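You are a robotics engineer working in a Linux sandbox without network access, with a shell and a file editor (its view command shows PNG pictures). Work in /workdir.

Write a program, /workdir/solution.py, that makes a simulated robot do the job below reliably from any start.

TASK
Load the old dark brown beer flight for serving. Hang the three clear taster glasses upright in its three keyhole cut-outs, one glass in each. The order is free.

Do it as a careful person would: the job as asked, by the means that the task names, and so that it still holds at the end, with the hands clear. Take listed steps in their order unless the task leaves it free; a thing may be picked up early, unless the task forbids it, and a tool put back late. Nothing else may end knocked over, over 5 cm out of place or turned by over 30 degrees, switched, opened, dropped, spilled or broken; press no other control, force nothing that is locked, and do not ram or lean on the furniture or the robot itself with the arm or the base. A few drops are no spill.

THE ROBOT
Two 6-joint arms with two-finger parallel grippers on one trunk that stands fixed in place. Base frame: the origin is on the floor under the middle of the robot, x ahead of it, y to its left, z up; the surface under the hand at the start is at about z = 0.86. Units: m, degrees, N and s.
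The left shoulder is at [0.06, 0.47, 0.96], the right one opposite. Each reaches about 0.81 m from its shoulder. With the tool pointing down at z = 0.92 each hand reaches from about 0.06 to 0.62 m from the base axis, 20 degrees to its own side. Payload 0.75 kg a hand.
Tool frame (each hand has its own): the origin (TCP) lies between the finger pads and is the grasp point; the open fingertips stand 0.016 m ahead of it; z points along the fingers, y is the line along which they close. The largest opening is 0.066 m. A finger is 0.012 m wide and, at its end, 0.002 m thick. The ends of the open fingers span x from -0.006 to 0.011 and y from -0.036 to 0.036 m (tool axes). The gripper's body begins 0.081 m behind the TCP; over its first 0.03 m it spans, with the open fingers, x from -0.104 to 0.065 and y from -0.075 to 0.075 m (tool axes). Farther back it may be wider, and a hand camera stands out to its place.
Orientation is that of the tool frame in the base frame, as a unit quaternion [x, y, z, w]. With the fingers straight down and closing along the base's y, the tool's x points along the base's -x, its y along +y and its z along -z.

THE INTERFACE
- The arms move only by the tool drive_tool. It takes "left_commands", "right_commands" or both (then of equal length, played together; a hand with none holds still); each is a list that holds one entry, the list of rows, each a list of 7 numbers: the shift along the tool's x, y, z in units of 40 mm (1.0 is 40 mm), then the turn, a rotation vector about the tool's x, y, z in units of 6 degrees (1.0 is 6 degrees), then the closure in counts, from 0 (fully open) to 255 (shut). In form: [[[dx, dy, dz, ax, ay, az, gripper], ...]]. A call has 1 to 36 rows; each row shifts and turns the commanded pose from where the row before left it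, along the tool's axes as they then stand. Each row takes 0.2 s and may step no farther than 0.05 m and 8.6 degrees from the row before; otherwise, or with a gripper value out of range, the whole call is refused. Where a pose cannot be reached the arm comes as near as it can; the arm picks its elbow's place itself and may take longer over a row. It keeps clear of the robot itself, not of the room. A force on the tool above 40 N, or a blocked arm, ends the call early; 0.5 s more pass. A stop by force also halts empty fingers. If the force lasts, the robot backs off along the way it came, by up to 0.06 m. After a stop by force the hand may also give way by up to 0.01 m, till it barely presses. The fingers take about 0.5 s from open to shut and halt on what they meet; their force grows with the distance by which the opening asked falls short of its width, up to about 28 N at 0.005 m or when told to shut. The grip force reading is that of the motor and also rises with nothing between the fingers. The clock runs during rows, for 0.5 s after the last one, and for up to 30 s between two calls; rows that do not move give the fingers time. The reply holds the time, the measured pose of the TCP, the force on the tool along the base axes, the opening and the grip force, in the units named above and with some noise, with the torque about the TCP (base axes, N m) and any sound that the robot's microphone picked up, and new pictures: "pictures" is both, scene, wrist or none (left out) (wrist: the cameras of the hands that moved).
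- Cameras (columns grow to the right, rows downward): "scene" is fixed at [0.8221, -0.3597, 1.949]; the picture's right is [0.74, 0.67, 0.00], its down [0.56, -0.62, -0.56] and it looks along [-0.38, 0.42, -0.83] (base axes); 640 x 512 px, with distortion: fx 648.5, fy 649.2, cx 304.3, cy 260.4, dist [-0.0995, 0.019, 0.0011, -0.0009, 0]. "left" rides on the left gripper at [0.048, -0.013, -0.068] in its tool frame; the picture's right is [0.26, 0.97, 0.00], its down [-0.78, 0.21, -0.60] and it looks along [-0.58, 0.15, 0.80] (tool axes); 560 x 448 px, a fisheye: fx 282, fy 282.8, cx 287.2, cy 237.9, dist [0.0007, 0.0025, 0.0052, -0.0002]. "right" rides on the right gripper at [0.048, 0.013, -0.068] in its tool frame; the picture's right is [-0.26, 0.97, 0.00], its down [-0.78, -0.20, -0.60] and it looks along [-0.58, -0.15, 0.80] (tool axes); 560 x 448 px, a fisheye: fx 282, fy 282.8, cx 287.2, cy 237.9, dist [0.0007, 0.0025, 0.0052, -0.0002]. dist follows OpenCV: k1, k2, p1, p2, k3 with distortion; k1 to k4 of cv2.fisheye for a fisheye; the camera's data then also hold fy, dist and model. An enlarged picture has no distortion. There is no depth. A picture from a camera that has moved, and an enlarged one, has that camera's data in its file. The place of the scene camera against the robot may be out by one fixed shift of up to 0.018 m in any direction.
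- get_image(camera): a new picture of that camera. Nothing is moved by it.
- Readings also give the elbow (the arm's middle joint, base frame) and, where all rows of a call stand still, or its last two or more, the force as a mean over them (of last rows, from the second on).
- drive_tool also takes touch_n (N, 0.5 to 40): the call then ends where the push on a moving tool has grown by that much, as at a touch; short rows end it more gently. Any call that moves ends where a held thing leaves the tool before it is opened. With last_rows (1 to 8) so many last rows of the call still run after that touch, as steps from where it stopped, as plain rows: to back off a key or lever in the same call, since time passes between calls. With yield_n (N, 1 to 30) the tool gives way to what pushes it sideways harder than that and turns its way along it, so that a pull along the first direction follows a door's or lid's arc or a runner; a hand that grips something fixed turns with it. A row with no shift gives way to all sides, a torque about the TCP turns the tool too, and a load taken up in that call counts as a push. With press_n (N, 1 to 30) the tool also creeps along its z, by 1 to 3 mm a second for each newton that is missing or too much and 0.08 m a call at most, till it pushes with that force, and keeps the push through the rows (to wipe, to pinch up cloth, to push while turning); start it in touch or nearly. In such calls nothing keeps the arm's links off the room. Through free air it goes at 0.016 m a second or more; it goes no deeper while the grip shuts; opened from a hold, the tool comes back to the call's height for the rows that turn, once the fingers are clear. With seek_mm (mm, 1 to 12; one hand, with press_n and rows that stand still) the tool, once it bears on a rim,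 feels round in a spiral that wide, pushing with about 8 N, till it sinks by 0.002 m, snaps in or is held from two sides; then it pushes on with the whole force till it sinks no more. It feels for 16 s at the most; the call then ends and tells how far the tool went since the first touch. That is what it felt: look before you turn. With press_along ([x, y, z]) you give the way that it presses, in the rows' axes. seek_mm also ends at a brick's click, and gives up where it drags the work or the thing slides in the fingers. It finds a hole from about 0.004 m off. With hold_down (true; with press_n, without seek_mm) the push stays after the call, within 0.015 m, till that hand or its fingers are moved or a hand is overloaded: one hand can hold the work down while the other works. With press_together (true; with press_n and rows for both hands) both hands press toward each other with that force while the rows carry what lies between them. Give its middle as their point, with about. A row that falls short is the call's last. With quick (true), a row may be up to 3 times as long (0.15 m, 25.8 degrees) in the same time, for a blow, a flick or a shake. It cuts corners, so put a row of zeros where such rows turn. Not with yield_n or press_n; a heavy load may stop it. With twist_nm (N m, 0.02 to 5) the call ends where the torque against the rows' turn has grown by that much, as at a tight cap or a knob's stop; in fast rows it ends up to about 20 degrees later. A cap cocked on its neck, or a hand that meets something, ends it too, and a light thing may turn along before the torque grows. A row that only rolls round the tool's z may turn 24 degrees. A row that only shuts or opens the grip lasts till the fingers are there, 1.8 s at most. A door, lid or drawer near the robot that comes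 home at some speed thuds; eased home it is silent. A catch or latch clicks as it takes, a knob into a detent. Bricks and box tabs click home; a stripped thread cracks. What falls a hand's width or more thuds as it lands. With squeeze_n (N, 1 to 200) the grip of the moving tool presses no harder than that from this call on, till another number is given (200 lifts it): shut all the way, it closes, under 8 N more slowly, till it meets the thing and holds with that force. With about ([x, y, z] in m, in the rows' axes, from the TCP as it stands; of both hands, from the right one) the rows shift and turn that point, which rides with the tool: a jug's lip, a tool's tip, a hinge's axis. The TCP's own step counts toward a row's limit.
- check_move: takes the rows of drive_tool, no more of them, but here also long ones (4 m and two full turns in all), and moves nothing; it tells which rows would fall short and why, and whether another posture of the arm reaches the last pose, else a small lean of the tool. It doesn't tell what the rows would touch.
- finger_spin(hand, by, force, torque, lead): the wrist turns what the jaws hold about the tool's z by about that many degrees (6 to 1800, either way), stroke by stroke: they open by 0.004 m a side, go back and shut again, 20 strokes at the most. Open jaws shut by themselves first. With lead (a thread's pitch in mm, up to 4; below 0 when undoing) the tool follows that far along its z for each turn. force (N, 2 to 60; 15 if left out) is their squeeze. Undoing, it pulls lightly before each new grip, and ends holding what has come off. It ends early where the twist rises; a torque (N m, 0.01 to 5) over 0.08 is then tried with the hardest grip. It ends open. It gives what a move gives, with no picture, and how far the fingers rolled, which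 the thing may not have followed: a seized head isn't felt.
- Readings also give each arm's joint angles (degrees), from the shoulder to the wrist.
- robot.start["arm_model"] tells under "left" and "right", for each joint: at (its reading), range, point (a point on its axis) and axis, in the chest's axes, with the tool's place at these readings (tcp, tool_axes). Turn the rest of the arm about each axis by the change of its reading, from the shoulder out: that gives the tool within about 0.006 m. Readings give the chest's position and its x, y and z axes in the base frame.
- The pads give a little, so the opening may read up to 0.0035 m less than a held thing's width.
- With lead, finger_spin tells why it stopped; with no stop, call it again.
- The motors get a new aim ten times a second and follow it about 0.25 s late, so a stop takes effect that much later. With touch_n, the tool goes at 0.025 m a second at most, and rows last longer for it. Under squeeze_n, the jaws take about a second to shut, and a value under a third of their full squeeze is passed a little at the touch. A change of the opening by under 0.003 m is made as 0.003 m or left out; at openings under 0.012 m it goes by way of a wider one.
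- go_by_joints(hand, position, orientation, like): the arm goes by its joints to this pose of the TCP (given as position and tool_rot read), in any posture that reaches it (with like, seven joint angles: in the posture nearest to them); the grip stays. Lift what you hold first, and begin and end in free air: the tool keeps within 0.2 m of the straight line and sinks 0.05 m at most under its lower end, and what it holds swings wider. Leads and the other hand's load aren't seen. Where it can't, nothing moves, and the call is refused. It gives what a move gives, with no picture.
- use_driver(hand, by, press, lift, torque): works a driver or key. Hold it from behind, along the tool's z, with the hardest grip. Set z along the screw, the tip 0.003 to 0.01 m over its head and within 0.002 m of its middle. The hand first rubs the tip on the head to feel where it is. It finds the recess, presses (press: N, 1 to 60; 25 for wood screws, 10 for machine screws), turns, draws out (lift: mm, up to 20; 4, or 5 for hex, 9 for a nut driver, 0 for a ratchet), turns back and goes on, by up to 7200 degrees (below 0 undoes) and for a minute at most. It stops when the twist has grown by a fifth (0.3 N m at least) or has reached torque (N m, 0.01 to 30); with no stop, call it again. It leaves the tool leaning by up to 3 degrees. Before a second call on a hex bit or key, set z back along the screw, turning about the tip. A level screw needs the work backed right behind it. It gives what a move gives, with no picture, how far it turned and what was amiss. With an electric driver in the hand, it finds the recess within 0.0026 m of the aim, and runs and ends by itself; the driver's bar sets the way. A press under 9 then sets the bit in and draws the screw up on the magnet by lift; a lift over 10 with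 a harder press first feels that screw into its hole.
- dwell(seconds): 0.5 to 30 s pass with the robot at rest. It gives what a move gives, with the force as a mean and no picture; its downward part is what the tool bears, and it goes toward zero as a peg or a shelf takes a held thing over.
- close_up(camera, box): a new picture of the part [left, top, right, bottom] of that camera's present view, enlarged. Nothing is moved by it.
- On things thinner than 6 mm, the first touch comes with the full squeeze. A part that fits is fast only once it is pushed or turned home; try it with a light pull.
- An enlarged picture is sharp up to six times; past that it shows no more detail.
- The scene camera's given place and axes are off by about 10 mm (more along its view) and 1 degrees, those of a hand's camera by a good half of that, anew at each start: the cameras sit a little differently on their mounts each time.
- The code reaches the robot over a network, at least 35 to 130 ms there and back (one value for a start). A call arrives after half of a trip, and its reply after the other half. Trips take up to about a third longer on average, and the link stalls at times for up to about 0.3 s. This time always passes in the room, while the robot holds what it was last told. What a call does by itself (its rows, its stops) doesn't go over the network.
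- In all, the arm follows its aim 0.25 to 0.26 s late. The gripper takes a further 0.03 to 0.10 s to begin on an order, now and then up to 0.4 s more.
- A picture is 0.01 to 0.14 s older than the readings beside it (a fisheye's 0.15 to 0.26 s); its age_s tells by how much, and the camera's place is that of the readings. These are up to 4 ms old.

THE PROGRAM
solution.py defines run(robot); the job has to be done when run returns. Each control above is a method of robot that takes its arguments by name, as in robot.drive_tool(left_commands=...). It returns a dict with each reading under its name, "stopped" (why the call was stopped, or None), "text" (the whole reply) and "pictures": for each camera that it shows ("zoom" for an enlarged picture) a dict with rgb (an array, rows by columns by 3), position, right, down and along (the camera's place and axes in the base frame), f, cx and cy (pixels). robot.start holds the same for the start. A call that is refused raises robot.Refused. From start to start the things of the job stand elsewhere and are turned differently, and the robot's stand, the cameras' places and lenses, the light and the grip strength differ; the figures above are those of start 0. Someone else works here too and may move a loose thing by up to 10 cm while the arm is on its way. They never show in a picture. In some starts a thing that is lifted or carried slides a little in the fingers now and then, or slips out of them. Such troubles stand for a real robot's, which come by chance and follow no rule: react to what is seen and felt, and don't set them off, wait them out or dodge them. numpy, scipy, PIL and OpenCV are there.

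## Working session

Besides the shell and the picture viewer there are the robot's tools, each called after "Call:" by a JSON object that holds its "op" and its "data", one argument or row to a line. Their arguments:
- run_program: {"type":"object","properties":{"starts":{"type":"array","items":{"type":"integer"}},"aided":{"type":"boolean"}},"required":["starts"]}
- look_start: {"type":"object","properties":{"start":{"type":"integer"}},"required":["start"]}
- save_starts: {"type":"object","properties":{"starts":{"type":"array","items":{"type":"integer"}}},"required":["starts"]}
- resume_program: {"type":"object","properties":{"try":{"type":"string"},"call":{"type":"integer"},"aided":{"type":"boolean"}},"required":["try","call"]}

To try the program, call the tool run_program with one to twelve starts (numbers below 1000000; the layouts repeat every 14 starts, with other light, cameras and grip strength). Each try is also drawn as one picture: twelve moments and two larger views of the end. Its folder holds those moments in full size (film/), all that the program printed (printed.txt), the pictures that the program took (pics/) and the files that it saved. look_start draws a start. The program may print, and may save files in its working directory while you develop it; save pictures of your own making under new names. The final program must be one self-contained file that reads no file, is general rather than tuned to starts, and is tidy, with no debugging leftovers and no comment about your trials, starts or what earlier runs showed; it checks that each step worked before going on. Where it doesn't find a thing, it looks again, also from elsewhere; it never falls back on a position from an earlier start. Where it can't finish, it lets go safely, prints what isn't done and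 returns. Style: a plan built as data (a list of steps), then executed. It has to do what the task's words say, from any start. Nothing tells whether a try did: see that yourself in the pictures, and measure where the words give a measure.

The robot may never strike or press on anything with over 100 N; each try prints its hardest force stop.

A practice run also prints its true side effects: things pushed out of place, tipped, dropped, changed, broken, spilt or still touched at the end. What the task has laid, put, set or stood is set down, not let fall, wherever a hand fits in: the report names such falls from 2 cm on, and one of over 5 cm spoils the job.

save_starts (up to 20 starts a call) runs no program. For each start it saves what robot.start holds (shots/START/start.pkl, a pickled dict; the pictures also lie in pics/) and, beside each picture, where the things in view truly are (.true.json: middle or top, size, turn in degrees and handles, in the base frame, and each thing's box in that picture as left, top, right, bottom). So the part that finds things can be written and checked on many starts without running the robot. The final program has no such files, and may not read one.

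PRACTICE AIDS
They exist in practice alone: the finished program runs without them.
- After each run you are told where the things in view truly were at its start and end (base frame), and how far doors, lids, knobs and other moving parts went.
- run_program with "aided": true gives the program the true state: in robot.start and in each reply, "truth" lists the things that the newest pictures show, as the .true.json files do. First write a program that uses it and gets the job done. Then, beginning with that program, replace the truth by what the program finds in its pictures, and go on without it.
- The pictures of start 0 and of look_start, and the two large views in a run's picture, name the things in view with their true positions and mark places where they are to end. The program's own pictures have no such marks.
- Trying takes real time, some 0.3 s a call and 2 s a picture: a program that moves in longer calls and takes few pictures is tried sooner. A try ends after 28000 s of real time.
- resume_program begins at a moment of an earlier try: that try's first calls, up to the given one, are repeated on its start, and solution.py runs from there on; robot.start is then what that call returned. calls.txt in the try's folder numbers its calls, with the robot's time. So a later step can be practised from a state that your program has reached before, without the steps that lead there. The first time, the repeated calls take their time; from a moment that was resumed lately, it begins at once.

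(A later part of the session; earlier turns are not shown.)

Call:
{"op": "run_program", "data": {
  "starts": [22,23,24,25,26,27,28,29,30,31,32,33],
  "aided": true
}}

```text
start 22: the program ran to its end; ended at 410 s after 212 calls; force stops 0; side effects: none; picture: runs/018_start22/film.png
truly, at the start (base frame, m): taster glass middle [0.364, 0.184, 0.913], turned -37.0 degrees; old beer flight first keyhole top [0.602, 0.19, 0.906], turned -90.0 degrees; taster glass middle [0.338, 0.076, 0.913], turned 121.0 degrees; old beer flight second keyhole top [0.602, 0.1, 0.906], turned -90.0 degrees; taster glass middle [0.382, -0.083, 0.913], turned 75.0 degrees; old beer flight third keyhole top [0.601, 0.01, 0.906], turned -90.0 degrees; grimy carriage bolt middle [0.577, 0.235, 0.917], turned -90.0 degrees; small-headed carriage bolt middle [0.575, -0.033, 0.917], turned -90.0 degrees; old beer flight middle [0.633, 0.1, 0.959], turned -90.0 degrees; top tool drawer middle [0.452, 0.069, 0.713], slid to 0.0 (shut 0.0, open 0.36); grimy carriage bolt middle [0.693, 0.233, 0.917], turned -90.0 degrees; grimy carriage bolt middle [0.691, -0.025, 0.917], turned -90.0 degrees
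truly, at the end (base frame, m): taster glass middle [0.599, 0.191, 0.963], turned 108.0 degrees; old beer flight first keyhole top [0.601, 0.192, 0.906], turned -90.0 degrees; taster glass middle [0.599, 0.101, 0.963], turned 141.0 degrees; old beer flight second keyhole top [0.6, 0.101, 0.906], turned -90.0 degrees; taster glass middle [0.599, 0.011, 0.96], turned -24.0 degrees; old beer flight third keyhole top [0.599, 0.011, 0.906], turned -90.0 degrees
truly, parts that move: top tool drawer slides from 0 (shut) to 360 (open) mm: 0 at the start, 0 to 0 on the way, 0 at the end; top supply drawer slides from 0 (shut) to 360 (open) mm: 0 at the start, 0 to 0 on the way, 0 at the end; first toolbox latch turns from 0 (shut) to 80 (open) degrees: -0 at the start, -0 to -0 on the way, -0 at the end; second toolbox latch turns from 0 (shut) to 80 (open) degrees: -0 at the start, -0 to -0 on the way, -0 at the end; toolbox handle turns from 0 (shut) to 90 (open) degrees: -0 at the start, -0 to -0 on the way, -0 at the end; toolbox lid turns from 0 (shut) to 100 (open) degrees: -0 at the start, -0 to -0 on the way, -0 at the end; work light button slides from 0 (shut) to 2 (open) mm: -0 at the start, -0 to -0 on the way, -0 at the end
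#212 Done: a glass hangs in each of the three keyholes.

start 23: the program ran to its end; ended at 584 s after 317 calls; force stops 0; side effects: none; picture: runs/018_start23/film.png
truly, at the start (base frame, m): taster glass middle [0.421, 0.355, 0.913], turned -115.0 degrees; old beer flight first keyhole top [0.602, 0.24, 0.906], turned -90.0 degrees; taster glass middle [0.393, 0.137, 0.913], turned -82.0 degrees; taster glass middle [0.484, -0.03, 0.913], turned 0.0 degrees; old beer flight third keyhole top [0.601, 0.06, 0.906], turned -90.0 degrees; grimy carriage bolt middle [0.577, 0.284, 0.917], turned -90.0 degrees; small-headed carriage bolt middle [0.575, 0.017, 0.917], turned -90.0 degrees; old beer flight middle [0.633, 0.15, 0.959], turned -90.0 degrees; grimy carriage bolt middle [0.693, 0.283, 0.917], turned -90.0 degrees; top tool drawer middle [0.452, 0.119, 0.713], slid to 0.0 (shut 0.0, open 0.36); grimy carriage bolt middle [0.691, 0.025, 0.917], turned -90.0 degrees; first toolbox latch middle [0.806, 0.212, 0.958], turned to -0.0 degrees (shut 0.0, open 80.0)
truly, at the end (base frame, m): taster glass middle [0.6, 0.244, 0.961], turned 22.0 degrees; old beer flight first keyhole top [0.599, 0.244, 0.906], turned -90.0 degrees; taster glass middle [0.598, 0.154, 0.96], turned -54.0 degrees; old beer flight second keyhole top [0.598, 0.154, 0.906], turned -90.0 degrees; taster glass middle [0.596, 0.064, 0.96], turned -127.0 degrees; old beer flight third keyhole top [0.597, 0.064, 0.906], turned -90.0 degrees
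truly, parts that move: top tool drawer slides from 0 (shut) to 360 (open) mm: 0 at the start, 0 to 0 on the way, 0 at the end; first toolbox latch turns from 0 (shut) to 80 (open) degrees: -0 at the start, -0 to -0 on the way, -0 at the end; top supply drawer slides from 0 (shut) to 360 (open) mm: 0 at the start, 0 to 0 on the way, 0 at the end; work light button slides from 0 (shut) to 2 (open) mm: -0 at the start, -0 to -0 on the way, -0 at the end; second toolbox latch turns from 0 (shut) to 80 (open) degrees: -0 at the start, -0 to -0 on the way, -0 at the end; toolbox handle turns from 0 (shut) to 90 (open) degrees: -0 at the start, -0 to -0 on the way, -0 at the end; toolbox lid turns from 0 (shut) to 100 (open) degrees: -0 at the start, -0 to -0 on the way, -0 at the end
#80 Looking again, because the glass is not where it was.
STEP take left #202
STEP take left #235
STEP take left #267
#317 Done: a glass hangs in each of the three keyholes.

start 24: the program ran to its end; ended at 423 s after 205 calls; force stops 0; side effects: none; picture: runs/018_start24/film.png
truly, at the start (base frame, m): taster glass middle [0.353, 0.19, 0.913], turned 137.0 degrees; old beer flight first keyhole top [0.552, 0.19, 0.906], turned -90.0 degrees; taster glass middle [0.42, -0.011, 0.913], turned -17.0 degrees; old beer flight second keyhole top [0.552, 0.1, 0.906], turned -90.0 degrees; taster glass middle [0.491, -0.174, 0.913], turned -162.0 degrees; old beer flight third keyhole top [0.551, 0.01, 0.906], turned -90.0 degrees; grimy carriage bolt middle [0.527, 0.234, 0.917], turned -90.0 degrees; small-headed carriage bolt middle [0.525, -0.033, 0.917], turned -90.0 degrees; old beer flight middle [0.583, 0.1, 0.959], turned -90.0 degrees; grimy carriage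 bolt middle [0.643, 0.233, 0.917], turned -90.0 degrees; grimy carriage bolt middle [0.641, -0.025, 0.917], turned -90.0 degrees
truly, at the end (base frame, m): taster glass middle [0.551, 0.19, 0.963], turned 12.0 degrees; old beer flight first keyhole top [0.552, 0.19, 0.906], turned -90.0 degrees; taster glass middle [0.552, 0.099, 0.963], turned 143.0 degrees; old beer flight second keyhole top [0.552, 0.099, 0.906], turned -90.0 degrees; taster glass middle [0.55, 0.01, 0.96], turned -127.0 degrees; old beer flight third keyhole top [0.551, 0.01, 0.906], turned -90.0 degrees
truly, parts that move: top tool drawer slides from 0 (shut) to 360 (open) mm: 0 at the start, 0 to 0 on the way, 0 at the end; work light button slides from 0 (shut) to 2 (open) mm: -0 at the start, -0 to -0 on the way, -0 at the end; first toolbox latch turns from 0 (shut) to 80 (open) degrees: -0 at the start, -0 to -0 on the way, -0 at the end; second toolbox latch turns from 0 (shut) to 80 (open) degrees: -0 at the start, -0 to -0 on the way, -0 at the end; toolbox handle turns from 0 (shut) to 90 (open) degrees: -0 at the start, -0 to -0 on the way, -0 at the end; toolbox lid turns from 0 (shut) to 100 (open) degrees: -0 at the start, -0 to -0 on the way, -0 at the end
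#26 Looking again, because the glass is not where it was.
#205 Done: a glass hangs in each of the three keyholes.

start 25: the program ran to its end; ended at 475 s after 246 calls; force stops 0; side effects: none; picture: runs/018_start25/film.png
truly, at the start (base frame, m): taster glass middle [0.536, 0.385, 0.913], turned 97.0 degrees; old beer flight first keyhole top [0.602, 0.24, 0.906], turned -90.0 degrees; taster glass middle [0.354, 0.069, 0.913], turned 129.0 degrees; old beer flight second keyhole top [0.602, 0.15, 0.906], turned -90.0 degrees; taster glass middle [0.588, -0.054, 0.913], turned -102.0 degrees; small-headed carriage bolt middle [0.575, 0.017, 0.917], turned -90.0 degrees; grimy carriage bolt middle [0.577, 0.284, 0.917], turned -90.0 degrees; old beer flight middle [0.633, 0.15, 0.959], turned -90.0 degrees; grimy carriage bolt middle [0.691, 0.025, 0.917], turned -90.0 degrees; top tool drawer middle [0.452, 0.119, 0.713], slid to 0.0 (shut 0.0, open 0.36)
truly, at the end (base frame, m): taster glass middle [0.601, 0.24, 0.963], turned 91.0 degrees; old beer flight first keyhole top [0.602, 0.24, 0.906], turned -90.0 degrees; taster glass middle [0.601, 0.15, 0.961], turned -47.0 degrees; old beer flight second keyhole top [0.601, 0.15, 0.906], turned -90.0 degrees; taster glass middle [0.601, 0.06, 0.963], turned 141.0 degrees; old beer flight third keyhole top [0.601, 0.06, 0.906], turned -90.0 degrees
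truly, parts that move: top tool drawer slides from 0 (shut) to 360 (open) mm: 0 at the start, 0 to 0 on the way, 0 at the end; top supply drawer slides from 0 (shut) to 360 (open) mm: 0 at the start, 0 to 0 on the way, 0 at the end; second toolbox latch turns from 0 (shut) to 80 (open) degrees: -0 at the start, -0 to -0 on the way, -0 at the end; first toolbox latch turns from 0 (shut) to 80 (open) degrees: -0 at the start, -0 to -0 on the way, -0 at the end; toolbox handle turns from 0 (shut) to 90 (open) degrees: -0 at the start, -0 to -0 on the way, -0 at the end; toolbox lid turns from 0 (shut) to 100 (open) degrees: -0 at the start, -0 to -0 on the way, -0 at the end; work light button slides from 0 (shut) to 2 (open) mm: -0 at the start, -0 to -0 on the way, -0 at the end; computer power button slides from 0 (shut) to 2 (open) mm: -0 at the start, -0 to -0 on the way, -0 at the end
#246 Done: a glass hangs in each of the three keyholes.

start 26: the program ran to its end; ended at 1276 s after 438 calls; force stops 0; side effects: glass tipped; picture: runs/018_start26/film.png
truly, at the start (base frame, m): taster glass middle [0.441, 0.289, 0.913], turned -132.0 degrees; old beer flight first keyhole top [0.552, 0.14, 0.906], turned -90.0 degrees; taster glass middle [0.305, 0.064, 0.913], turned -28.0 degrees; old beer flight second keyhole top [0.552, 0.05, 0.906], turned -90.0 degrees; taster glass middle [0.344, -0.17, 0.913], turned -167.0 degrees; old beer flight third keyhole top [0.551, -0.04, 0.906], turned -90.0 degrees; small-headed carriage bolt middle [0.525, -0.083, 0.917], turned -90.0 degrees; grimy carriage bolt middle [0.527, 0.184, 0.917], turned -90.0 degrees; old beer flight middle [0.583, 0.05, 0.959], turned -90.0 degrees; grimy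 carriage bolt middle [0.641, -0.075, 0.917], turned -90.0 degrees; grimy carriage bolt middle [0.643, 0.183, 0.917], turned -90.0 degrees
truly, at the end (base frame, m): taster glass middle [0.4, 0.275, 0.887], turned -86.0 degrees; old beer flight first keyhole top [0.552, 0.14, 0.906], turned -90.0 degrees; taster glass middle [0.551, 0.05, 0.965], turned -10.0 degrees; old beer flight second keyhole top [0.552, 0.05, 0.906], turned -90.0 degrees; taster glass middle [0.551, -0.04, 0.96], turned 178.0 degrees
truly, parts that move: top tool drawer slides from 0 (shut) to 360 (open) mm: 0 at the start, 0 to 0 on the way, 0 at the end; work light button slides from 0 (shut) to 2 (open) mm: -0 at the start, -0 to -0 on the way, -0 at the end; first toolbox latch turns from 0 (shut) to 80 (open) degrees: -0 at the start, -0 to -0 on the way, -0 at the end; second toolbox latch turns from 0 (shut) to 80 (open) degrees: -0 at the start, -0 to -0 on the way, -0 at the end; toolbox handle turns from 0 (shut) to 90 (open) degrees: -0 at the start, -0 to -0 on the way, -0 at the end; toolbox lid turns from 0 (shut) to 100 (open) degrees: -0 at the start, -0 to -0 on the way, -0 at the end; top supply drawer slides from 0 (shut) to 360 (open) mm: 0 at the start, 0 to 0 on the way, 0 at the end
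#149 Looking again, because the glass is not where it was.
#177 Looking again, because no glass was found that an arm can bring to a free keyhole.
#203 Looking again, because no glass was found that an arm can bring to a free keyhole.
#230 Looking again, because no glass was found that an arm can bring to a free keyhole.
#257 Looking again, because no glass was found that an arm can bring to a free keyhole.
#284 Looking again, because no glass was found that an arm can bring to a free keyhole.
#310 Looking again, because no glass was found that an arm can bring to a free keyhole.
#335 Looking again, because no glass was found that an arm can bring to a free keyhole.
#362 Looking again, because no glass was found that an arm can bring to a free keyhole.
#389 Looking again, because no glass was found that an arm can bring to a free keyhole.
#414 Looking again, because no glass was found that an arm can bring to a free keyhole.
#438 Looking again, because no glass was found that an arm can bring to a free keyhole.
#438 Not done: 1 of the three keyholes got no glass.

start 27: the program ran to its end; ended at 523 s after 271 calls; force stops 0; side effects: none; picture: runs/018_start27/film.png
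truly, at the start (base frame, m): taster glass middle [0.325, 0.212, 0.913], turned 118.0 degrees; old beer flight first keyhole top [0.602, 0.19, 0.906], turned -90.0 degrees; taster glass middle [0.333, -0.087, 0.913], turned 167.0 degrees; old beer flight second keyhole top [0.602, 0.1, 0.906], turned -90.0 degrees; taster glass middle [0.505, -0.168, 0.913], turned 109.0 degrees; old beer flight third keyhole top [0.601, 0.01, 0.906], turned -90.0 degrees; small-headed carriage bolt middle [0.575, -0.033, 0.917], turned -90.0 degrees; work light button middle [0.51, 0.418, 1.153], slid to -0.0 (shut 0.0, open 0.002); grimy carriage bolt middle [0.577, 0.234, 0.917], turned -90.0 degrees; old beer flight middle [0.633, 0.1, 0.959], turned -90.0 degrees
truly, at the end (base frame, m): taster glass middle [0.601, 0.189, 0.959], turned -154.0 degrees; old beer flight first keyhole top [0.602, 0.189, 0.906], turned -90.0 degrees; taster glass middle [0.601, 0.099, 0.963], turned 139.0 degrees; old beer flight second keyhole top [0.601, 0.099, 0.906], turned -90.0 degrees; taster glass middle [0.601, 0.009, 0.962], turned 147.0 degrees; old beer flight third keyhole top [0.601, 0.009, 0.906], turned -90.0 degrees
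truly, parts that move: work light button slides from 0 (shut) to 2 (open) mm: -0 at the start, -0 to -0 on the way, -0 at the end; top supply drawer slides from 0 (shut) to 360 (open) mm: 0 at the start, 0 to 0 on the way, 0 at the end; top tool drawer slides from 0 (shut) to 360 (open) mm: 0 at the start, 0 to 0 on the way, 0 at the end; first toolbox latch turns from 0 (shut) to 80 (open) degrees: -0 at the start, -0 to -0 on the way, -0 at the end; second toolbox latch turns from 0 (shut) to 80 (open) degrees: -0 at the start, -0 to -0 on the way, -0 at the end; toolbox handle turns from 0 (shut) to 90 (open) degrees: -0 at the start, -0 to -0 on the way, -0 at the end; toolbox lid turns from 0 (shut) to 100 (open) degrees: -0 at the start, -0 to -0 on the way, -0 at the end
#150 Looking again, because the glass is not where it was.
#191 Looking again, because the glass has slid in the fingers.
#271 Done: a glass hangs in each of the three keyholes.

start 28: the program ran to its end; ended at 395 s after 207 calls; force stops 0; side effects: none; picture: runs/018_start28/film.png
truly, at the start (base frame, m): taster glass middle [0.443, 0.336, 0.913], turned 38.0 degrees; old beer flight first keyhole top [0.602, 0.19, 0.906], turned -90.0 degrees; taster glass middle [0.394, 0.067, 0.913], turned 132.0 degrees; old beer flight second keyhole top [0.602, 0.1, 0.906], turned -90.0 degrees; taster glass middle [0.457, -0.13, 0.913], turned -159.0 degrees; old beer flight third keyhole top [0.601, 0.01, 0.906], turned -90.0 degrees; work light button middle [0.51, 0.418, 1.153], slid to -0.0 (shut 0.0, open 0.002); grimy carriage bolt middle [0.577, 0.235, 0.917], turned -90.0 degrees; small-headed carriage bolt middle [0.575, -0.033, 0.917], turned -90.0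 degrees; old beer flight middle [0.633, 0.1, 0.959], turned -90.0 degrees; grimy carriage bolt middle [0.693, 0.233, 0.917], turned -90.0 degrees; top tool drawer middle [0.452, 0.069, 0.713], slid to 0.0 (shut 0.0, open 0.36)
truly, at the end (base frame, m): taster glass middle [0.6, 0.19, 0.963], turned 35.0 degrees; old beer flight first keyhole top [0.602, 0.191, 0.906], turned -90.0 degrees; taster glass middle [0.601, 0.1, 0.962], turned -133.0 degrees; old beer flight second keyhole top [0.601, 0.1, 0.906], turned -90.0 degrees; taster glass middle [0.6, 0.011, 0.96], turned 153.0 degrees; old beer flight third keyhole top [0.6, 0.01, 0.906], turned -90.0 degrees
truly, parts that move: work light button slides from 0 (shut) to 2 (open) mm: -0 at the start, -0 to -0 on the way, -0 at the end; top tool drawer slides from 0 (shut) to 360 (open) mm: 0 at the start, 0 to 0 on the way, 0 at the end; top supply drawer slides from 0 (shut) to 360 (open) mm: 0 at the start, 0 to 0 on the way, 0 at the end; first toolbox latch turns from 0 (shut) to 80 (open) degrees: -0 at the start, -0 to -0 on the way, -0 at the end; middle tool drawer slides from 0 (shut) to 360 (open) mm: 0 at the start, 0 to 0 on the way, 0 at the end; second toolbox latch turns from 0 (shut) to 80 (open) degrees: -0 at the start, -0 to -0 on the way, -0 at the end; toolbox handle turns from 0 (shut) to 90 (open) degrees: -0 at the start, -0 to -0 on the way, -0 at the end; toolbox lid turns from 0 (shut) to 100 (open) degrees: -0 at the start, -0 to -0 on the way, -0 at the end
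#207 Done: a glass hangs in each of the three keyholes.

start 29: the program ran to its end; ended at 400 s after 192 calls; force stops 0; side effects: none; picture: runs/018_start29/film.png
truly, at the start (base frame, m): taster glass middle [0.35, 0.194, 0.913], turned -177.0 degrees; old beer flight first keyhole top [0.552, 0.24, 0.906], turned -90.0 degrees; taster glass middle [0.414, -0.008, 0.913], turned 177.0 degrees; old beer flight second keyhole top [0.552, 0.15, 0.906], turned -90.0 degrees; taster glass middle [0.406, -0.144, 0.913], turned -101.0 degrees; old beer flight third keyhole top [0.551, 0.06, 0.906], turned -90.0 degrees; grimy carriage bolt middle [0.527, 0.284, 0.917], turned -90.0 degrees; small-headed carriage bolt middle [0.525, 0.017, 0.917], turned -90.0 degrees; old beer flight middle [0.583, 0.15, 0.959], turned -90.0 degrees; grimy carriage bolt middle [0.643, 0.283, 0.917], turned -90.0 degrees; grimy carriage bolt middle [0.641, 0.025, 0.917], turned -90.0 degrees; first toolbox latch middle [0.756, 0.212, 0.958], turned to -0.0 degrees (shut 0.0, open 80.0); oak flight board middle [0.58, -0.35, 0.975], turned -90.0 degrees
truly, at the end (base frame, m): taster glass middle [0.551, 0.24, 0.963], turned -65.0 degrees; old beer flight first keyhole top [0.552, 0.24, 0.906], turned -90.0 degrees; taster glass middle [0.551, 0.15, 0.963], turned -162.0 degrees; old beer flight second keyhole top [0.551, 0.15, 0.906], turned -90.0 degrees; taster glass middle [0.55, 0.06, 0.963], turned -162.0 degrees; old beer flight third keyhole top [0.551, 0.06, 0.906], turned -90.0 degrees; work light button middle [0.46, 0.468, 1.153], slid to -0.0 (shut 0.0, open 0.002)
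truly, parts that move: first toolbox latch turns from 0 (shut) to 80 (open) degrees: -0 at the start, -0 to -0 on the way, -0 at the end; work light button slides from 0 (shut) to 2 (open) mm: -0 at the start, -0 to -0 on the way, -0 at the end; top tool drawer slides from 0 (shut) to 360 (open) mm: 0 at the start, 0 to 0 on the way, 0 at the end; second toolbox latch turns from 0 (shut) to 80 (open) degrees: -0 at the start, -0 to -0 on the way, -0 at the end; toolbox handle turns from 0 (shut) to 90 (open) degrees: -0 at the start, -0 to -0 on the way, -0 at the end
#192 Done: a glass hangs in each of the three keyholes.

start 30: the program ran to its end; ended at 1478 s after 485 calls; force stops 0; side effects: glass tipped; picture: runs/018_start30/film.png
truly, at the start (base frame, m): taster glass middle [0.418, 0.3, 0.913], turned 177.0 degrees; old beer flight first keyhole top [0.552, 0.14, 0.906], turned -90.0 degrees; taster glass middle [0.284, 0.005, 0.913], turned 82.0 degrees; old beer flight second keyhole top [0.552, 0.05, 0.906], turned -90.0 degrees; taster glass middle [0.403, -0.218, 0.913], turned -111.0 degrees; old beer flight third keyhole top [0.551, -0.04, 0.906], turned -90.0 degrees; small-headed carriage bolt middle [0.525, -0.083, 0.917], turned -90.0 degrees; grimy carriage bolt middle [0.527, 0.184, 0.917], turned -90.0 degrees; old beer flight middle [0.583, 0.05, 0.959], turned -90.0 degrees; grimy carriage bolt middle [0.641, -0.075, 0.917], turned -90.0 degrees; top tool drawer middle [0.402, 0.019, 0.713], slid to 0.0 (shut 0.0, open 0.36); grimy carriage bolt middle [0.643, 0.183, 0.917], turned -90.0 degrees
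truly, at the end (base frame, m): taster glass middle [0.551, 0.14, 0.959], turned -179.0 degrees; old beer flight first keyhole top [0.552, 0.14, 0.906], turned -90.0 degrees; taster glass middle [0.257, -0.039, 0.887], turned 134.0 degrees; old beer flight second keyhole top [0.552, 0.05, 0.906], turned -90.0 degrees; taster glass middle [0.55, -0.04, 0.964], turned -116.0 degrees
truly, parts that move: top tool drawer slides from 0 (shut) to 360 (open) mm: 0 at the start, 0 to 0 on the way, 0 at the end; work light button slides from 0 (shut) to 2 (open) mm: -0 at the start, -0 to -0 on the way, -0 at the end; top supply drawer slides from 0 (shut) to 360 (open) mm: 0 at the start, 0 to 0 on the way, 0 at the end; second toolbox latch turns from 0 (shut) to 80 (open) degrees: -0 at the start, -0 to -0 on the way, -0 at the end; first toolbox latch turns from 0 (shut) to 80 (open) degrees: -0 at the start, -0 to -0 on the way, -0 at the end; toolbox handle turns from 0 (shut) to 90 (open) degrees: -0 at the start, -0 to -0 on the way, -0 at the end; toolbox lid turns from 0 (shut) to 100 (open) degrees: -0 at the start, -0 to -0 on the way, -0 at the end; computer power button slides from 0 (shut) to 2 (open) mm: -0 at the start, -0 to -0 on the way, -0 at the end
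#26 Looking again, because the glass is not where it was.
#246 Looking again, because no glass was found that an arm can bring to a free keyhole.
#272 Looking again, because no glass was found that an arm can bring to a free keyhole.
#299 Looking again, because no glass was found that an arm can bring to a free keyhole.
#324 Looking again, because no glass was found that an arm can bring to a free keyhole.
#351 Looking again, because no glass was found that an arm can bring to a free keyhole.
#378 Looking again, because no glass was found that an arm can bring to a free keyhole.
#405 Looking again, because no glass was found that an arm can bring to a free keyhole.
#431 Looking again, because no glass was found that an arm can bring to a free keyhole.
#458 Looking again, because no glass was found that an arm can bring to a free keyhole.
#485 Looking again, because no glass was found that an arm can bring to a free keyhole.
#485 Not done: 1 of the three keyholes got no glass.

start 31: the program ran to its end; ended at 422 s after 208 calls; force stops 0; side effects: none; picture: runs/018_start31/film.png
truly, at the start (base frame, m): taster glass middle [0.447, 0.275, 0.913], turned -80.0 degrees; old beer flight first keyhole top [0.602, 0.19, 0.906], turned -90.0 degrees; taster glass middle [0.346, -0.038, 0.913], turned -55.0 degrees; old beer flight second keyhole top [0.602, 0.1, 0.906], turned -90.0 degrees; taster glass middle [0.424, -0.195, 0.913], turned -130.0 degrees; old beer flight third keyhole top [0.601, 0.01, 0.906], turned -90.0 degrees; grimy carriage bolt middle [0.577, 0.235, 0.917], turned -90.0 degrees; small-headed carriage bolt middle [0.575, -0.033, 0.917], turned -90.0 degrees; old beer flight middle [0.633, 0.1, 0.959], turned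 -90.0 degrees; top tool drawer middle [0.452, 0.069, 0.713], slid to 0.0 (shut 0.0, open 0.36); grimy carriage bolt middle [0.693, 0.233, 0.917], turned -90.0 degrees
truly, at the end (base frame, m): taster glass middle [0.602, 0.19, 0.963], turned -8.0 degrees; old beer flight first keyhole top [0.602, 0.19, 0.906], turned -90.0 degrees; taster glass middle [0.601, 0.1, 0.961], turned -73.0 degrees; old beer flight second keyhole top [0.601, 0.1, 0.906], turned -90.0 degrees; taster glass middle [0.6, 0.01, 0.96], turned -103.0 degrees; old beer flight third keyhole top [0.601, 0.01, 0.906], turned -90.0 degrees
truly, parts that move: top tool drawer slides from 0 (shut) to 360 (open) mm: 0 at the start, 0 to 0 on the way, 0 at the end; top supply drawer slides from 0 (shut) to 360 (open) mm: 0 at the start, 0 to 0 on the way, 0 at the end; first toolbox latch turns from 0 (shut) to 80 (open) degrees: -0 at the start, -0 to -0 on the way, -0 at the end; second toolbox latch turns from 0 (shut) to 80 (open) degrees: -0 at the start, -0 to -0 on the way, -0 at the end; toolbox handle turns from 0 (shut) to 90 (open) degrees: -0 at the start, -0 to -0 on the way, -0 at the end; toolbox lid turns from 0 (shut) to 100 (open) degrees: -0 at the start, -0 to -0 on the way, -0 at the end; work light button slides from 0 (shut) to 2 (open) mm: -0 at the start, -0 to -0 on the way, -0 at the end
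#208 Done: a glass hangs in each of the three keyholes.

start 32: the program ran to its end; ended at 598 s after 320 calls; force stops 10, the hardest at 40 N; side effects: none; picture: runs/018_start32/film.png
truly, at the start (base frame, m): taster glass middle [0.482, 0.034, 0.913], turned -177.0 degrees; old beer flight first keyhole top [0.652, 0.14, 0.906], turned -90.0 degrees; taster glass middle [0.424, -0.151, 0.913], turned -141.0 degrees; old beer flight second keyhole top [0.652, 0.05, 0.906], turned -90.0 degrees; taster glass middle [0.673, -0.205, 0.913], turned -58.0 degrees; old beer flight third keyhole top [0.651, -0.04, 0.906], turned -90.0 degrees; work light button middle [0.56, 0.368, 1.153], slid to -0.0 (shut 0.0, open 0.002); grimy carriage bolt middle [0.627, 0.184, 0.917], turned -90.0 degrees; small-headed carriage bolt middle [0.625, -0.083, 0.917], turned -90.0 degrees; old beer flight middle [0.683, 0.05, 0.959], turned -90.0 degrees; top tool drawer middle [0.502, 0.019, 0.713], slid to 0.0 (shut 0.0, open 0.36)
truly, at the end (base frame, m): taster glass middle [0.652, 0.137, 0.96], turned -76.0 degrees; old beer flight first keyhole top [0.652, 0.137, 0.906], turned -90.0 degrees; taster glass middle [0.652, 0.047, 0.963], turned -114.0 degrees; old beer flight second keyhole top [0.652, 0.047, 0.906], turned -90.0 degrees; taster glass middle [0.652, -0.043, 0.962], turned -83.0 degrees; old beer flight third keyhole top [0.652, -0.043, 0.906], turned -90.0 degrees
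truly, parts that move: work light button slides from 0 (shut) to 2 (open) mm: -0 at the start, -0 to -0 on the way, -0 at the end; top tool drawer slides from 0 (shut) to 360 (open) mm: 0 at the start, 0 to 0 on the way, 0 at the end; first toolbox latch turns from 0 (shut) to 80 (open) degrees: -0 at the start, -0 to -0 on the way, -0 at the end; middle tool drawer slides from 0 (shut) to 360 (open) mm: 0 at the start, 0 to 0 on the way, 0 at the end; second toolbox latch turns from 0 (shut) to 80 (open) degrees: -0 at the start, -0 to -0 on the way, -0 at the end; toolbox handle turns from 0 (shut) to 90 (open) degrees: -0 at the start, -0 to -0 on the way, -0 at the end; toolbox lid turns from 0 (shut) to 100 (open) degrees: -0 at the start, -0 to -0 on the way, -0 at the end
d its limit at 40 N (the readings are from after the stop); the commanded pose is now the measured one.
  #203 LINE stopped in row 4 (right hand): the force on the tool passed its limit at 40 N (the readings are from after the stop); the commanded pose is now the measured one
#203 Looking again, because the right arm was stopped: stopped in row 4 (right hand): the force on the tool passed its limit at 40 N (the readings are from after the stop); the commanded pose is now the measured one.
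  #206 LINE stopped in row 4 (right hand): the force on the tool passed its limit at 40 N (the readings are from after the stop); the commanded pose is now the measured one
#206 Looking again, because the right arm was stopped: stopped in row 4 (right hand): the force on the tool passed its limit at 40 N (the readings are from after the stop); the commanded pose is now the measured one.
  #210 LINE stopped in row 3 (right hand): the force on the tool passed its limit at 40 N (the readings are from after the stop); the commanded pose is now the measured one
#210 Looking again, because the right arm was stopped: stopped in row 3 (right hand): the force on the tool passed its limit at 40 N (the readings are from after the stop); the commanded pose is now the measured one.
  #213 LINE stopped in row 3 (right hand): the force on the tool passed its limit at 40 N (the readings are from after the stop); the commanded pose is now the measured one
#213 Looking again, because the right arm was stopped: stopped in row 3 (right hand): the force on the tool passed its limit at 40 N (the readings are from after the stop); the commanded pose is now the measured one.
  #216 LINE stopped in row 3 (right hand): the force on the tool passed its limit at 40 N (the readings are from after the stop); the commanded pose is now the measured one
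#216 Looking again, because the right arm was stopped: stopped in row 3 (right hand): the force on the tool passed its limit at 40 N (the readings are from after the stop); the commanded pose is now the measured one.
  #219 LINE stopped in row 3 (right hand): the force on the tool passed its limit at 40 N (the readings are from after the stop); the commanded pose is now the measured one
#219 Looking again, because the right arm was stopped: stopped in row 3 (right hand): the force on the tool passed its limit at 40 N (the readings are from after the stop); the commanded pose is now the measured one.
#320 Done: a glass hangs in each of the three keyholes.

start 33: the program ran to its end; ended at 510 s after 253 calls; force stops 0; side effects: none; picture: runs/018_start33/film.png
truly, at the start (base frame, m): taster glass middle [0.508, 0.336, 0.913], turned -26.0 degrees; old beer flight first keyhole top [0.602, 0.19, 0.906], turned -90.0 degrees; taster glass middle [0.415, 0.034, 0.913], turned 57.0 degrees; old beer flight second keyhole top [0.602, 0.1, 0.906], turned -90.0 degrees; taster glass middle [0.416, -0.205, 0.913], turned 69.0 degrees; old beer flight third keyhole top [0.601, 0.01, 0.906], turned -90.0 degrees; small-headed carriage bolt middle [0.575, -0.033, 0.917], turned -90.0 degrees; grimy carriage bolt middle [0.577, 0.235, 0.917], turned -90.0 degrees; old beer flight middle [0.633, 0.1, 0.959], turned -90.0 degrees; top tool drawer middle [0.452, 0.069, 0.713], slid to 0.0 (shut 0.0, open 0.36)
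truly, at the end (base frame, m): taster glass middle [0.602, 0.19, 0.963], turned -37.0 degrees; old beer flight first keyhole top [0.602, 0.19, 0.906], turned -90.0 degrees; taster glass middle [0.601, 0.1, 0.961], turned 82.0 degrees; old beer flight second keyhole top [0.602, 0.1, 0.906], turned -90.0 degrees; taster glass middle [0.599, 0.01, 0.965], turned -6.0 degrees; old beer flight third keyhole top [0.601, 0.01, 0.906], turned -90.0 degrees
truly, parts that move: top tool drawer slides from 0 (shut) to 360 (open) mm: 0 at the start, 0 to 0 on the way, 0 at the end; top supply drawer slides from 0 (shut) to 360 (open) mm: 0 at the start, 0 to 0 on the way, 0 at the end; first toolbox latch turns from 0 (shut) to 80 (open) degrees: -0 at the start, -0 to -0 on the way, -0 at the end; second toolbox latch turns from 0 (shut) to 80 (open) degrees: -0 at the start, -0 to -0 on the way, -0 at the end; middle tool drawer slides from 0 (shut) to 360 (open) mm: 0 at the start, 0 to 0 on the way, 0 at the end; toolbox handle turns from 0 (shut) to 90 (open) degrees: -0 at the start, -0 to -0 on the way, -0 at the end; toolbox lid turns from 0 (shut) to 100 (open) degrees: -0 at the start, -0 to -0 on the way, -0 at the end; work light button slides from 0 (shut) to 2 (open) mm: -0 at the start, -0 to -0 on the way, -0 at the end
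#112 Looking again, because the glass has slid in the fingers.
#253 Done: a glass hangs in each of the three keyholes.
```

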